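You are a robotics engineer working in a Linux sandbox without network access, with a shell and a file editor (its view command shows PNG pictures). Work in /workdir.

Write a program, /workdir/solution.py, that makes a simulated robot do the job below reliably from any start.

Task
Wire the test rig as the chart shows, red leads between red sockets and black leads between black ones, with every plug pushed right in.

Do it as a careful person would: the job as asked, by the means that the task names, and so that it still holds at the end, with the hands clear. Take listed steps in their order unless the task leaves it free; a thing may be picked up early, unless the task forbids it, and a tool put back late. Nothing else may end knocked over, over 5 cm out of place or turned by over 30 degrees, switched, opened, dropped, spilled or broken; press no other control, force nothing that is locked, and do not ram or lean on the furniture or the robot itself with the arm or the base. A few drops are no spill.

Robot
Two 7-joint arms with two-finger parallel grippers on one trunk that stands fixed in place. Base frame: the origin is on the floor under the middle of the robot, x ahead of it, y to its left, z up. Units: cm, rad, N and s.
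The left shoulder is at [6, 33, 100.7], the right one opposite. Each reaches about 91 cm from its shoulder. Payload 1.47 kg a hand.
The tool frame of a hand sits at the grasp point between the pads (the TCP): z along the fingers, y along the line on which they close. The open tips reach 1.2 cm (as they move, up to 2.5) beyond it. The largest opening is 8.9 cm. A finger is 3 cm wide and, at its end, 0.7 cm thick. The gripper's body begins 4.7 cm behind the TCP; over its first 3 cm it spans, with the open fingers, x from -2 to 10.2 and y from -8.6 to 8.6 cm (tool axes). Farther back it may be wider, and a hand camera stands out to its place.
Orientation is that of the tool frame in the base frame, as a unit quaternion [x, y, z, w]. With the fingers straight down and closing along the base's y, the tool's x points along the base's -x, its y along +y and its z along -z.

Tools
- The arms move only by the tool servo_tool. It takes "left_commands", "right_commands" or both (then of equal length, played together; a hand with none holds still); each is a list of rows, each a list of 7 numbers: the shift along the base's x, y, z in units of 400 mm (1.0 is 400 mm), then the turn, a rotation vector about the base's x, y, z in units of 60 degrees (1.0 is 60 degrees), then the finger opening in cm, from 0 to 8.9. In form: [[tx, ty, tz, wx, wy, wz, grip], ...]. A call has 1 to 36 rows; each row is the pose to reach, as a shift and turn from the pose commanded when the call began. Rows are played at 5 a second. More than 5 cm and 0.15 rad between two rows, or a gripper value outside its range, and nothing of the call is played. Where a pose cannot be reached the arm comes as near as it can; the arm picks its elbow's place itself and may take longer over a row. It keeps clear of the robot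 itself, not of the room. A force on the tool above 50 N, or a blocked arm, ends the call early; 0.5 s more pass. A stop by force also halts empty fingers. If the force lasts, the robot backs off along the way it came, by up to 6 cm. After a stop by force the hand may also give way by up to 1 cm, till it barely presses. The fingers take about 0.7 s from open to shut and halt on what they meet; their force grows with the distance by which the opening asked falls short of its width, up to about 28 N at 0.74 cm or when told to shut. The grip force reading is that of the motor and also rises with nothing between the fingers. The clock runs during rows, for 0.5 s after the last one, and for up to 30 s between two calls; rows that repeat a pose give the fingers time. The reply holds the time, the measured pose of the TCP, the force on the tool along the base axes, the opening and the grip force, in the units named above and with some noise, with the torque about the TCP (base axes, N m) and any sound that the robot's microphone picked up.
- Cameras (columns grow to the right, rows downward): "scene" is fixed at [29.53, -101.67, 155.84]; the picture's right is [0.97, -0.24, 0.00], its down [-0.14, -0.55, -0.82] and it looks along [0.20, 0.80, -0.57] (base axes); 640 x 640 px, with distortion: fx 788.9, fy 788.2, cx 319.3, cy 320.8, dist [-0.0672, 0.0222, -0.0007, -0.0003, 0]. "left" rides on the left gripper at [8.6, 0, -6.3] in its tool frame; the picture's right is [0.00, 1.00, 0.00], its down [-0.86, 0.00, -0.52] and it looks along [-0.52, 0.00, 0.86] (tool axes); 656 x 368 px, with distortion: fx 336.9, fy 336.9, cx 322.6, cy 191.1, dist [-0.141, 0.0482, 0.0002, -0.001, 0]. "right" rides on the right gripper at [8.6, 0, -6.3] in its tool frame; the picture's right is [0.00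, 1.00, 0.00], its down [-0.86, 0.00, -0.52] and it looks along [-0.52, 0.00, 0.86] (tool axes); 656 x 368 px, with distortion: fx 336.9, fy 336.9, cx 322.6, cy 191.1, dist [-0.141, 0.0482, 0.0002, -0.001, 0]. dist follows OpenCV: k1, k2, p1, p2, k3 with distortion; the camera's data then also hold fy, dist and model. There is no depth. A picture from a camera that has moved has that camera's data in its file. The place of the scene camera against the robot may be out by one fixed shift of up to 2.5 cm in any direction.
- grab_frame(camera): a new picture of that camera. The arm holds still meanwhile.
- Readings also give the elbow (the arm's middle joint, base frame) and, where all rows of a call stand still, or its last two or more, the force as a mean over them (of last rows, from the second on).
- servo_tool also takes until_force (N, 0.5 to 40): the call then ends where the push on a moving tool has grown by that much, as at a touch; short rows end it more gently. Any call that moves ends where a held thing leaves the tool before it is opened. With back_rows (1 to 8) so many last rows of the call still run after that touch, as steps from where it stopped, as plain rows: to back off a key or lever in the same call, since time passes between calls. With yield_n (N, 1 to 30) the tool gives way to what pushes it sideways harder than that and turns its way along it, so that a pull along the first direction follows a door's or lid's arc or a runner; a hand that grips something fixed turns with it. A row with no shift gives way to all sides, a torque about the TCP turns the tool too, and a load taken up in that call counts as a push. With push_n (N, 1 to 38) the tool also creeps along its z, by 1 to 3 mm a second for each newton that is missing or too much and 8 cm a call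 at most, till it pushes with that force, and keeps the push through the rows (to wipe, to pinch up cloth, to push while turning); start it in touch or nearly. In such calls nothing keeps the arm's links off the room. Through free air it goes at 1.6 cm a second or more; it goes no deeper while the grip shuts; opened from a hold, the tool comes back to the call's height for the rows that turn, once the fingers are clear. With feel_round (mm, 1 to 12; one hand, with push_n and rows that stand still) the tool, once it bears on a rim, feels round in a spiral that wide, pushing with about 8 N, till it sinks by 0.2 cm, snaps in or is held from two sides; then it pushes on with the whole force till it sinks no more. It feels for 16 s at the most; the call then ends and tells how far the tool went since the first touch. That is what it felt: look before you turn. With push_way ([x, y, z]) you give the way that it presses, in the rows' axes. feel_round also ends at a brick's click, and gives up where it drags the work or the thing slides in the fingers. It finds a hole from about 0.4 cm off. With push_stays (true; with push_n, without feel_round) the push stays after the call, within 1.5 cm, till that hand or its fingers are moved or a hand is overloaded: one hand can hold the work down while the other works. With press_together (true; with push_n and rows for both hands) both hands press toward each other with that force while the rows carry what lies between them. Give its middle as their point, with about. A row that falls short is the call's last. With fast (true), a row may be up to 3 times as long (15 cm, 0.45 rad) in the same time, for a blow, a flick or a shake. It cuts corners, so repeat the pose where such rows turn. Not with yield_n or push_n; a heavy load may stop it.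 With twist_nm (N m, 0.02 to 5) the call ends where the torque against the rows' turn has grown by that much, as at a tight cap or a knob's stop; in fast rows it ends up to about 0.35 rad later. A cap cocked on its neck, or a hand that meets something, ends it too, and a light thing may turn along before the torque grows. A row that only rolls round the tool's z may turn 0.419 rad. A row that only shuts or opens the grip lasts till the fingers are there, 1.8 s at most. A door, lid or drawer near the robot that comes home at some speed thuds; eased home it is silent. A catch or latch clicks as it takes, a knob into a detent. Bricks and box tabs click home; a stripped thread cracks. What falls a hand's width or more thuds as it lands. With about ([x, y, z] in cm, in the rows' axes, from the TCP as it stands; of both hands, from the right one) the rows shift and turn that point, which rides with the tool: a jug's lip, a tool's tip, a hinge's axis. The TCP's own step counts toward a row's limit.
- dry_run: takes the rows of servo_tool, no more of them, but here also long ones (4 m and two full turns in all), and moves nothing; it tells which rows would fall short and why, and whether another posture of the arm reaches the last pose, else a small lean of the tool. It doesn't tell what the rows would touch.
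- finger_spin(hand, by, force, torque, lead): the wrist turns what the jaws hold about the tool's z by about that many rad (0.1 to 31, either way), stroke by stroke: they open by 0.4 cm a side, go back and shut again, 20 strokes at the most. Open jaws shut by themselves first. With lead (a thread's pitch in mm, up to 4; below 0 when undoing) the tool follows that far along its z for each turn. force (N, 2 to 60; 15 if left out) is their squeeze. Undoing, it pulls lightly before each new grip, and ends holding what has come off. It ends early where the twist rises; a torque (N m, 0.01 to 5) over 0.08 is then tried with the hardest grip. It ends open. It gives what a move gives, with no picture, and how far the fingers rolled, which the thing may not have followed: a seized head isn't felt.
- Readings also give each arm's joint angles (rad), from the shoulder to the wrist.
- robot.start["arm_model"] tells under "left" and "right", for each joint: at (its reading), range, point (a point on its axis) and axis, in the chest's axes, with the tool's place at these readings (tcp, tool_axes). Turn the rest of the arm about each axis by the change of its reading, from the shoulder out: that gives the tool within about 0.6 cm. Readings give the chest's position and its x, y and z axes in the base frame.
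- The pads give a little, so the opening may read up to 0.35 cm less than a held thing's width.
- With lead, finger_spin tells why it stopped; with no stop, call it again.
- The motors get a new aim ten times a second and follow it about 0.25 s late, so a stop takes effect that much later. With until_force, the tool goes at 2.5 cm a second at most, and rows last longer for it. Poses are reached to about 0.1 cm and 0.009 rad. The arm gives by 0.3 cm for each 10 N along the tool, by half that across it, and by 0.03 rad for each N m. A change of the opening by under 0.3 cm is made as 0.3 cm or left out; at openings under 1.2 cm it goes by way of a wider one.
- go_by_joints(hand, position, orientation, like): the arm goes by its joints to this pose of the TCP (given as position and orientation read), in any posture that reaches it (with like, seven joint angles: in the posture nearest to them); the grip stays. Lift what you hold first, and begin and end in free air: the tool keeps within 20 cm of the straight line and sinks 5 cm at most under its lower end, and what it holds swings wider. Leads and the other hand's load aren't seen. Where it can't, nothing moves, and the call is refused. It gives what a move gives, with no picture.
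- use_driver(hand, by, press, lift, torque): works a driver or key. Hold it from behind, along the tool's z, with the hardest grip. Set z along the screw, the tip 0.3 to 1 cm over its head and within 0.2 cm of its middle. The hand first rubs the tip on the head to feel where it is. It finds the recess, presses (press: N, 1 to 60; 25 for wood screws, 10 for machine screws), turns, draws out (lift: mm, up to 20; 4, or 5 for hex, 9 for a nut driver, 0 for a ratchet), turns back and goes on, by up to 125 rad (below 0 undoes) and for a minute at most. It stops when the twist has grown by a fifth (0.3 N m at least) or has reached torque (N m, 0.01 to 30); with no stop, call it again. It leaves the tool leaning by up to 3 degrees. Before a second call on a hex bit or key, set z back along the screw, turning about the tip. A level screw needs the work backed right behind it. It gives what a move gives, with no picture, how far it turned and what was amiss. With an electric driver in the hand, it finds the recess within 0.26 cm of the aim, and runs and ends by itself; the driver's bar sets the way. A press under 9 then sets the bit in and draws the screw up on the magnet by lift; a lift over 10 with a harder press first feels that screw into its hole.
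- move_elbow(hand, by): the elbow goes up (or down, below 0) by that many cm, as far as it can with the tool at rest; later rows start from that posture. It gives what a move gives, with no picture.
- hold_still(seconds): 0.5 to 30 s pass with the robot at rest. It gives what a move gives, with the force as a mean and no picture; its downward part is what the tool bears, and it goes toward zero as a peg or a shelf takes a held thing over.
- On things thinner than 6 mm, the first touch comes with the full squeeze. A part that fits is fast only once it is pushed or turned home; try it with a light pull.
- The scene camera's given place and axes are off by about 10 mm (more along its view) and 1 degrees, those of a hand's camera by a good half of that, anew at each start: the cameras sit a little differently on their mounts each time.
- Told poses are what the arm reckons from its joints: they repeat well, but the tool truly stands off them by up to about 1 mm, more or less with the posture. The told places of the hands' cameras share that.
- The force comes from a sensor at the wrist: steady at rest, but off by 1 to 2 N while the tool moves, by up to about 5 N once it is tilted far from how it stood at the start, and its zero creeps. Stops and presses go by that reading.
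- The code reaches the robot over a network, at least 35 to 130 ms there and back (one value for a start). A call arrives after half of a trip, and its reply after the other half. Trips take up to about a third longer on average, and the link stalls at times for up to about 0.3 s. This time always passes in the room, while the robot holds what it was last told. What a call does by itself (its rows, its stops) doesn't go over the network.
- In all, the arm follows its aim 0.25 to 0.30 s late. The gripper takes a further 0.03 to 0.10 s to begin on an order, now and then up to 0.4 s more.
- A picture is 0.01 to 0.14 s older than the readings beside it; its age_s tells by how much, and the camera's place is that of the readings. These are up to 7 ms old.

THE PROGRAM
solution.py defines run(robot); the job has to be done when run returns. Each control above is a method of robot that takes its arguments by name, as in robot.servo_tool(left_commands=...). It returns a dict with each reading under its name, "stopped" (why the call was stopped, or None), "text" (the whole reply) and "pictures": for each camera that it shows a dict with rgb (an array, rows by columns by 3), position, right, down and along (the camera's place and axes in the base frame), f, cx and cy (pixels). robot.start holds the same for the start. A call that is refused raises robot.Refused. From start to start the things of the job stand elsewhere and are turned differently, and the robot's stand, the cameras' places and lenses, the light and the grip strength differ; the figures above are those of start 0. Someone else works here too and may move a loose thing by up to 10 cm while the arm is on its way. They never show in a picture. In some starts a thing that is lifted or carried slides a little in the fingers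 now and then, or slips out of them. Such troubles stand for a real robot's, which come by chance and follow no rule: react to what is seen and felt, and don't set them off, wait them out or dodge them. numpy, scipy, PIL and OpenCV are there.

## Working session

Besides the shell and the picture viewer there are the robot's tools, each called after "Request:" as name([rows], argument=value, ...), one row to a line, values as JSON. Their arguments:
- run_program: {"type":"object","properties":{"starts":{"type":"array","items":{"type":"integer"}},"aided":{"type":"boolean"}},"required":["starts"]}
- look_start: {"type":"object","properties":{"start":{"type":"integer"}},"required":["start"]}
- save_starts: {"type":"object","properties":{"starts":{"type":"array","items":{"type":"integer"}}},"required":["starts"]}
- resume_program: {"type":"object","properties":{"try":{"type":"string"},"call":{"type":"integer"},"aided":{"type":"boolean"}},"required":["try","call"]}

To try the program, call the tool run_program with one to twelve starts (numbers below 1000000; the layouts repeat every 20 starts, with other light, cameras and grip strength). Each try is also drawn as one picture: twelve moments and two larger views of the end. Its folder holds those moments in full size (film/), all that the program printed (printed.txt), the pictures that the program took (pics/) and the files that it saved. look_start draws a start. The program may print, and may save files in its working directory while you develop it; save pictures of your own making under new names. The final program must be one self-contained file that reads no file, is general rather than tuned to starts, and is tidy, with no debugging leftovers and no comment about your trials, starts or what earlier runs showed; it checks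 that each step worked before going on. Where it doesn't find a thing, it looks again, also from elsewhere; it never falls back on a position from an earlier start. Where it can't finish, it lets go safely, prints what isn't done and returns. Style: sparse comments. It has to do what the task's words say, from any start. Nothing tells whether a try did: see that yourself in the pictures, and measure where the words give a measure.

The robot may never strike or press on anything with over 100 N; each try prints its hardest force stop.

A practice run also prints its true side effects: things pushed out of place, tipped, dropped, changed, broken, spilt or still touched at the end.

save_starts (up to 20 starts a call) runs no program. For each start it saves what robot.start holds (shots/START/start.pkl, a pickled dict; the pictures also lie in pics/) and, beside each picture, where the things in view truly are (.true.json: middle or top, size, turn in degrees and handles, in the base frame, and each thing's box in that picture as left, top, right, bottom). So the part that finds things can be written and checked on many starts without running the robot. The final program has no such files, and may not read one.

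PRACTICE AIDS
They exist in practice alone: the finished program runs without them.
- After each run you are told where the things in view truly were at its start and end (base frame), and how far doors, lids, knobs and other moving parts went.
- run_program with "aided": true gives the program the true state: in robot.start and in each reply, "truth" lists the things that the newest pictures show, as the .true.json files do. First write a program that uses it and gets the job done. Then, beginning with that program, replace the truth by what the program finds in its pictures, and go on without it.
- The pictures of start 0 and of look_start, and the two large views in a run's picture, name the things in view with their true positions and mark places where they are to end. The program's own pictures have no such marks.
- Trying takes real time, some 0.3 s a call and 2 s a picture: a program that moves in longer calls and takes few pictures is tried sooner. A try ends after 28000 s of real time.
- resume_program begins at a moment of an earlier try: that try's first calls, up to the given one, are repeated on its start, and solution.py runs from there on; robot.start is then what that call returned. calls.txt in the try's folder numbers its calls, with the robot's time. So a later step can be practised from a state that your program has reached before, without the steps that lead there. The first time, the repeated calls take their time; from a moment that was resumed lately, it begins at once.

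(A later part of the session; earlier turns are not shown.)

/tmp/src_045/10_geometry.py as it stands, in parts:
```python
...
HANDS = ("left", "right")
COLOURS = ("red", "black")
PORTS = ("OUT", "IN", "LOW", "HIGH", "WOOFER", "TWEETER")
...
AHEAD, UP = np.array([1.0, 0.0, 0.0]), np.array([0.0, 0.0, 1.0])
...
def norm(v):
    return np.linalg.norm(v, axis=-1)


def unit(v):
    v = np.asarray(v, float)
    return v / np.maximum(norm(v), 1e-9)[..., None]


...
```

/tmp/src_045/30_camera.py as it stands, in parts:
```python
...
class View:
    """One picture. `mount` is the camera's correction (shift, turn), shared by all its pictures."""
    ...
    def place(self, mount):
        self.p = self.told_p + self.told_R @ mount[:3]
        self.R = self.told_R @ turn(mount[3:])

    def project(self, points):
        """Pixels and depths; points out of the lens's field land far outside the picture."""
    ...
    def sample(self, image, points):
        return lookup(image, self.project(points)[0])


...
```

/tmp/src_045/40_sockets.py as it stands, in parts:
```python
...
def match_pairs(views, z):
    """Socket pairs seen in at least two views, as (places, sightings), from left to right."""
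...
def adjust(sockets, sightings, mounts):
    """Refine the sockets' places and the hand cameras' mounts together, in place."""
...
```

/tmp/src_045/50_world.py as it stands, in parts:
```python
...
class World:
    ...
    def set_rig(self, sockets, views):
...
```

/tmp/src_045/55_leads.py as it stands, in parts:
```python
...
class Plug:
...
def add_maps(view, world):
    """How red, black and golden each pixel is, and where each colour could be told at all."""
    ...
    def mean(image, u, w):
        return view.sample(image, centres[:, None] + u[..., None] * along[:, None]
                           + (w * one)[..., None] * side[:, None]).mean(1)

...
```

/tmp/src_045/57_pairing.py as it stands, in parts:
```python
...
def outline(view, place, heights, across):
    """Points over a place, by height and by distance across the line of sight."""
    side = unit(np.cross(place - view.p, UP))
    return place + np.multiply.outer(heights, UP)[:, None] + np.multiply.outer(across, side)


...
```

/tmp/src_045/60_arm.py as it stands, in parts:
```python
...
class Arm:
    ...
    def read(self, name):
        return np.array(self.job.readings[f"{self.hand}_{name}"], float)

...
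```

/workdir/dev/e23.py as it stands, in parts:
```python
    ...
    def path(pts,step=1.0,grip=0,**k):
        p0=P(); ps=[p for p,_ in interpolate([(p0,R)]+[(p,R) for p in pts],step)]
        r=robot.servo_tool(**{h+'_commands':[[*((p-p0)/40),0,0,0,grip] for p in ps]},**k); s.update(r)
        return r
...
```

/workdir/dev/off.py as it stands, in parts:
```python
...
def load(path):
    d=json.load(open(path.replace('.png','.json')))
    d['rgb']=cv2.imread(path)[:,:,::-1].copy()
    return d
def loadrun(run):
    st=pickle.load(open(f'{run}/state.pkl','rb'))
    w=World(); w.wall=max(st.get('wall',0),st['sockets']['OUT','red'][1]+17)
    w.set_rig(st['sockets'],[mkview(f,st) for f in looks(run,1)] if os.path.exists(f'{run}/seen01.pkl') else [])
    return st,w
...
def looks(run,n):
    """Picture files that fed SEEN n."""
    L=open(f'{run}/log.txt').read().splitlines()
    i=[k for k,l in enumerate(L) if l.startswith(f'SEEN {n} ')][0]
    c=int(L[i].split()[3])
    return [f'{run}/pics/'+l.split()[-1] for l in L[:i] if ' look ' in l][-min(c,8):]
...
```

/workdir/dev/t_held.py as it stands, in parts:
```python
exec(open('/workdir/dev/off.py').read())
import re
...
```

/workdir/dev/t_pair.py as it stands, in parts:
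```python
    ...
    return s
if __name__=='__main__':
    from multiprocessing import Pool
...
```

```bash
cd /workdir; ls runs/045_start300/ runs/045_start300/film; for r in runs/045_*; do echo $r $(ls $r/pics/*.png | wc -l) $(ls $r/pics/*.png | tail -1); done; cat runs/045_start300/pics/$(ls runs/045_start300/pics | grep json | tail -1) | head -c 600; python -c "
import cv2,glob
for f in sorted(glob.glob('/workdir/runs/045_start300/film/*.png'))[-3:]+['/workdir/runs/045_start300/film.png']: print(f,cv2.imread(f).shape)"
```

```text
runs/045_start300/:
calls.txt
film
film.png
pics
printed.txt
solution.py

runs/045_start300/film:
00_0s.png
01_63s.png
02_109s.png
03_147s.png
04_228s.png
05_319s.png
06_462s.png
07_653s.png
08_893s.png
09_1102s.png
10_1289s.png
11_1505s.png
runs/045_start300 122 runs/045_start300/pics/744_right.png
runs/045_start301 125 runs/045_start301/pics/755_left.png
runs/045_start302 124 runs/045_start302/pics/766_right.png
runs/045_start303 117 runs/045_start303/pics/714_right.png
runs/045_start304 140 runs/045_start304/pics/904_right.png
runs/045_start305 132 runs/045_start305/pics/764_right.png
runs/045_start306 140 runs/045_start306/pics/846_right.png
runs/045_start307 127 runs/045_start307/pics/764_right.png
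runs/045_start308 146 runs/045_start308/pics/867_left.png
runs/045_start309 173 runs/045_start309/pics/978_right.png
runs/045_start310 123 runs/045_start310/pics/690_right.png
runs/045_start311 132 runs/045_start311/pics/774_left.png
{"position": [51.24, -7.46, 111.34], "right": [0.0028, -0.9972, 0.0749], "down": [-0.9768, -0.0188, -0.2131], "along": [0.2138, -0.0726, -0.9742], "f": 336.9, "cx": 322.6, "cy": 191.1, "fy": 336.9, "dist": [-0.141, 0.0482, 0.0002, -0.001, 0], "model": "radial", "age_s": 0.019}/workdir/runs/045_start300/film/09_1102s.png (400, 640, 3)
/workdir/runs/045_start300/film/10_1289s.png (400, 640, 3)
/workdir/runs/045_start300/film/11_1505s.png (400, 640, 3)
/workdir/runs/045_start300/film.png (1000, 1280, 3)
```

View /workdir/runs/045_start301/film.png

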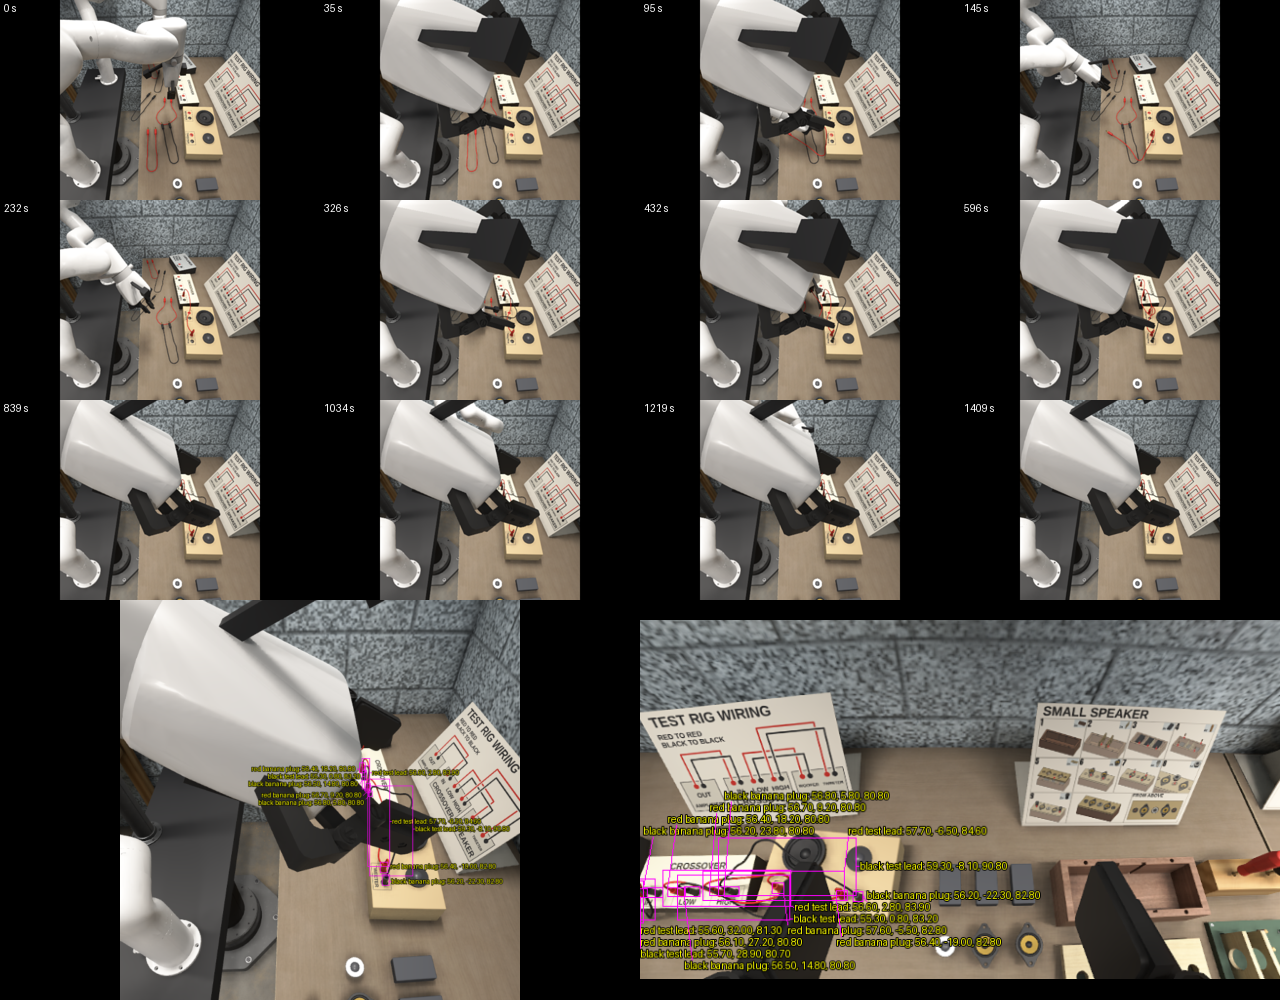

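```bash
cd /workdir; export OMP_NUM_THREADS=1 OPENBLAS_NUM_THREADS=1; cat > dev/endcrop.py <<'E'
exec(open('/workdir/dev/off.py').read())
def sockets_of(layout):
    for r in sorted(glob.glob('runs/04[0-4]_*')+glob.glob('runs/03*'),reverse=True):
        if int(r.split('start')[-1])%20==layout and os.path.exists(r+'/state.pkl'):
            return pickle.load(open(r+'/state.pkl','rb'))['sockets']
runs=sorted(glob.glob(f'runs/{sys.argv[1]}_*'))[int(sys.argv[2]):int(sys.argv[3])]; ports=sys.argv[4].split(',')
rows=[]
for run in runs:
    S=int(run.split('start')[-1]); K=sockets_of(S%20); tiles=[]
    fs=sorted(glob.glob(run+'/pics/*.png'),key=lambda f:int(os.path.basename(f).split('_')[0]))[-8:]
    V=[View(load(f),np.zeros(6),'left' if 'left' in os.path.basename(f) else 'right',8.9) for f in fs]
    for port in ports:
        mid=(K[port,'red']+K[port,'black'])/2+1.3*UP; c=[]
        for v in V:
            uv=v.project(mid[None])[0][0]
            if 45<uv[0]<610 and 35<uv[1]<333 and v.sample(v.free,np.array([K[port,'red'],K[port,'black']])).min()>0.9: c.append((unit(v.p-mid)[2]+0.004*norm(v.p-mid),uv,v))
        for _,uv,v in sorted(c,key=lambda t:t[0])[:2]:
            t=cv2.getRectSubPix(v.rgb,(84,64),tuple(map(float,uv))); t=cv2.resize(t,None,fx=3.8,fy=3.8,interpolation=cv2.INTER_CUBIC)
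            cv2.putText(t,f'{S} {port}',(3,14),0,0.5,(255,255,0),2); tiles.append(t)
        tiles+=[np.zeros((243,319,3),np.uint8)]*(2-min(2,len(c)))
    rows.append(np.hstack(tiles))
cv2.imwrite(sys.argv[5],np.vstack(rows)[:,:,::-1])
E
python dev/endcrop.py 045 0 4 HIGH,TWEETER v/a.png; python dev/endcrop.py 045 4 8 HIGH,TWEETER v/b.png; python dev/endcrop.py 045 8 12 HIGH,TWEETER v/c.png;  python dev/endcrop.py 045 0 3 OUT,IN v/d.png
```

```text
(no output)
```

View /workdir/v/a.png

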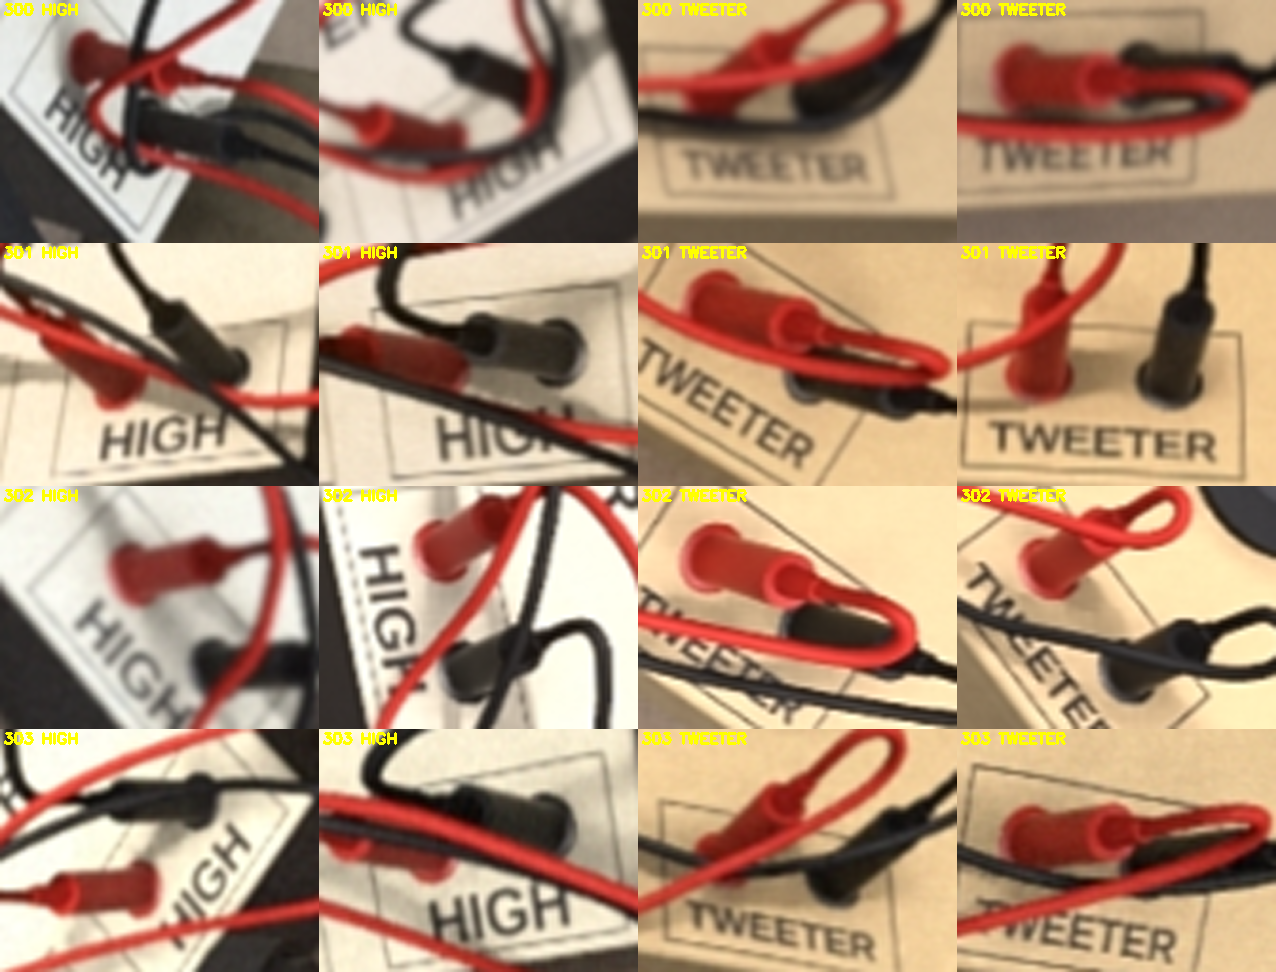

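```bash
cd /workdir; python - <<'E'
import cv2,glob,numpy as np
R=sorted(glob.glob('runs/045_*'))
for k in range(2):
    T=[]
    for r in R[6*k:6*k+6]:
        im=cv2.imread(r+'/film.png')[620:980,640:].copy(); cv2.putText(im,r[-3:],(580,20),0,0.7,(0,255,0),2); T.append(im)
    cv2.imwrite(f'v/e{k}.png',np.vstack([np.hstack(T[i:i+2]) for i in range(0,6,2)]))
E
```

```text
(no output)
```

View /workdir/v/e0.png

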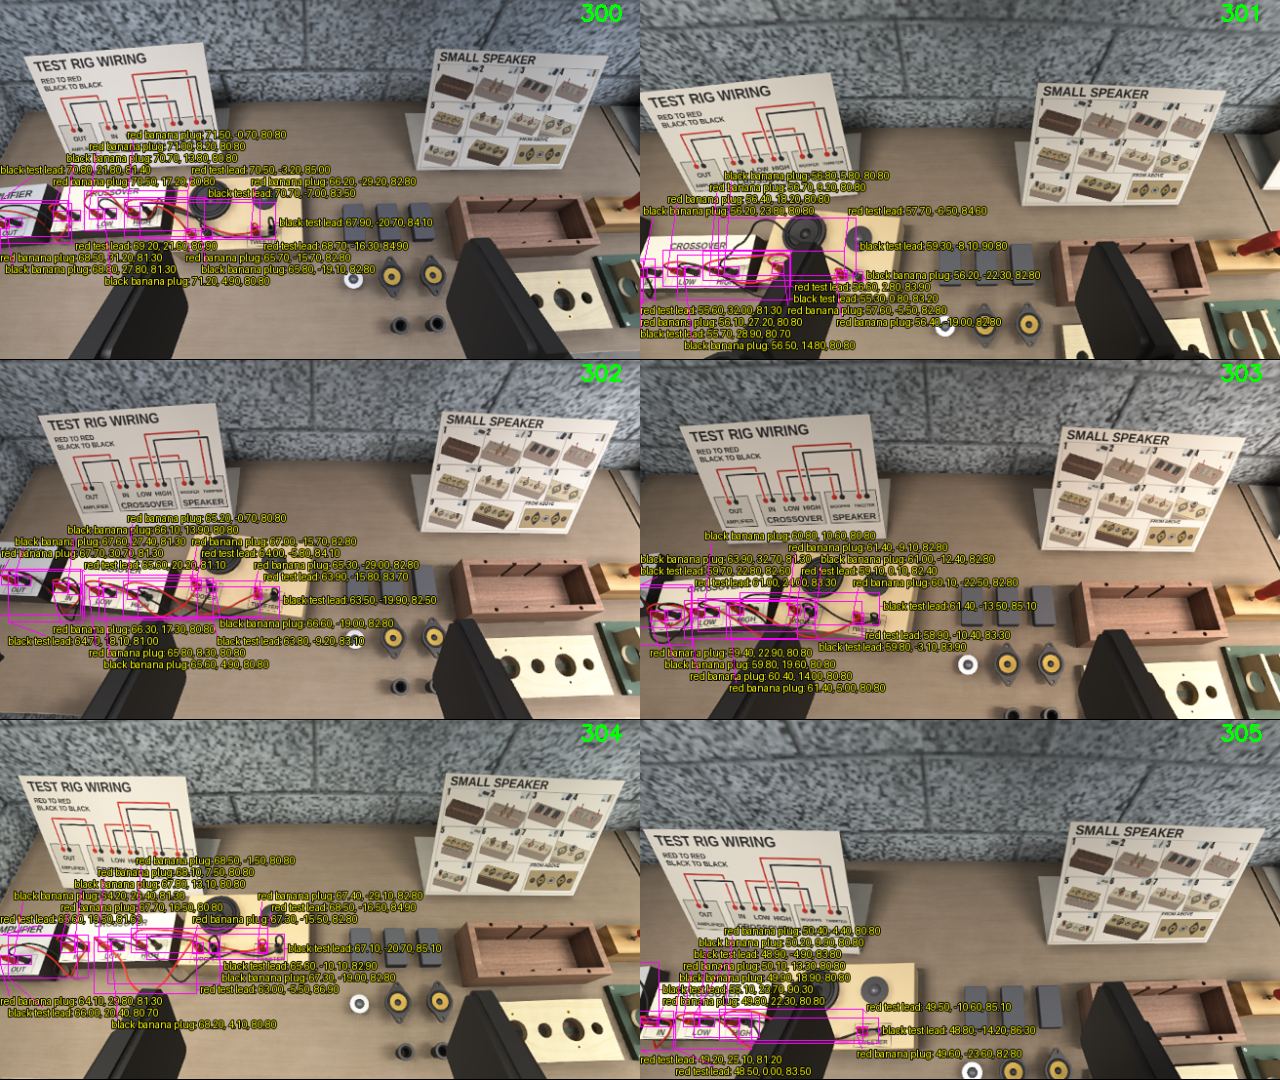

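```bash
cd /workdir; export OMP_NUM_THREADS=1 OPENBLAS_NUM_THREADS=1; cat > dev/height.py <<'E'
exec(open('/workdir/dev/off.py').read())
def num(f): return int(os.path.basename(f).split('_')[0])
def rig(run):
    fs=[f for f in sorted(glob.glob(run+'/pics/*.png'),key=num) if 'scene' not in f]
    M={h:np.zeros(6) for h in HANDS}
    mk=lambda f:View(load(f),M['left' if 'left' in os.path.basename(f) else 'right'],'left' if 'left' in os.path.basename(f) else 'right',8.9)
    views=[mk(f) for f in fs[:10]]; w=World(); pairs=match_pairs(views,w.bench+6.7); assert len(pairs)==6,len(pairs)
    K,s={},[]
    for port,(places,seen) in zip(PORTS,pairs):
        for k,c in enumerate(COLOURS):
            K[port,c]=places[k]; s+=[(v,(port,c),px[k]) for v,px in seen]
    adjust(K,s,M)
    for v in views: v.place(v.mount)
    w.set_rig(K,views); return w,fs,mk
def overlay(v,K,port,S):
    mid=(K[port,'red']+K[port,'black'])/2+1.4*UP; uv=v.project(mid[None])[0][0]; z=4.4
    t=cv2.resize(cv2.getRectSubPix(v.rgb,(72,56),tuple(map(float,uv))),None,fx=z,fy=z,interpolation=cv2.INTER_CUBIC)
    t=(255*(t/255.)**0.6).astype(np.uint8)
    a=np.linspace(0,2*np.pi,18,endpoint=False); ring=np.c_[np.cos(a),np.sin(a),0*a]
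    for c in COLOURS:
        for r,h,col in ((0.9,0,(0,160,255)),(0.65,2.8,(0,255,0))):
            for q in (v.project(K[port,c]+r*ring+h*UP)[0]-uv+[36,28])*z-0.5: cv2.circle(t,tuple(np.round(q).astype(int)),1,col,-1)
    cv2.putText(t,f'{S} {port}',(3,14),0,0.5,(0,0,160),2); return t
def tiles(w,V,port,S,colour='black',n=2):
    K=w.sockets; c=[]
    for v in V:
        s=K[port,colour]; P=outline(v,s,(0,1.5,3.2),(-0.7,0.7)); uv=v.project(s[None])[0][0]
        if v.sample(v.free,P).min()<0.9 or not(30<uv[0]<626 and 25<uv[1]<343): continue
        other=v.sample(v.cord_map['red' if colour=='black' else 'black'],outline(v,s,(0.3,1,2,2.8,3.2),(-0.5,0,0.5))).mean()
        c.append((unit(v.p-s)[2]+0.004*norm(v.p-s)+0.5*other,v))
    T=[overlay(v,K,port,S) for _,v in sorted(c,key=lambda t:t[0])[:n]]
    return T+[np.zeros((246,317,3),np.uint8)]*(n-len(T))
if __name__=='__main__':
    rows=[]
    for run in sorted(glob.glob(f'runs/{sys.argv[1]}_*'))[int(sys.argv[2]):int(sys.argv[3])]:
        w,fs,mk=rig(run); V=[mk(f) for f in fs[-8:]]
        for v in V: add_maps(v,w)
        rows.append(np.hstack([t for port in sys.argv[4].split(',') for t in tiles(w,V,port,run[-3:])]))
    cv2.imwrite(sys.argv[5],np.vstack(rows)[:,:,::-1])
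E
(python dev/height.py 045 0 4 HIGH,TWEETER v/a.png; python dev/height.py 045 8 12 HIGH,TWEETER v/c.png) & (python dev/height.py 045 4 8 HIGH,TWEETER v/b.png; python dev/height.py 045 1 2 OUT,IN v/d.png; python - <<'E'
__name__='x'
exec(open('/workdir/dev/height.py').read())
run='runs/044_start265'; w,fs,mk=rig(run); T=[]
for n in (8,10):
    V=[mk(f) for f in looks(run,n)]
    for v in V: add_maps(v,w)
    T+=tiles(w,V,'HIGH',f'265 raised' if n==8 else '265 pressed')
cv2.imwrite('v/d.png',np.vstack([cv2.imread('v/d.png'),np.hstack(T)[:,:,::-1]]))
E
); wait
```

```text
(no output)
```

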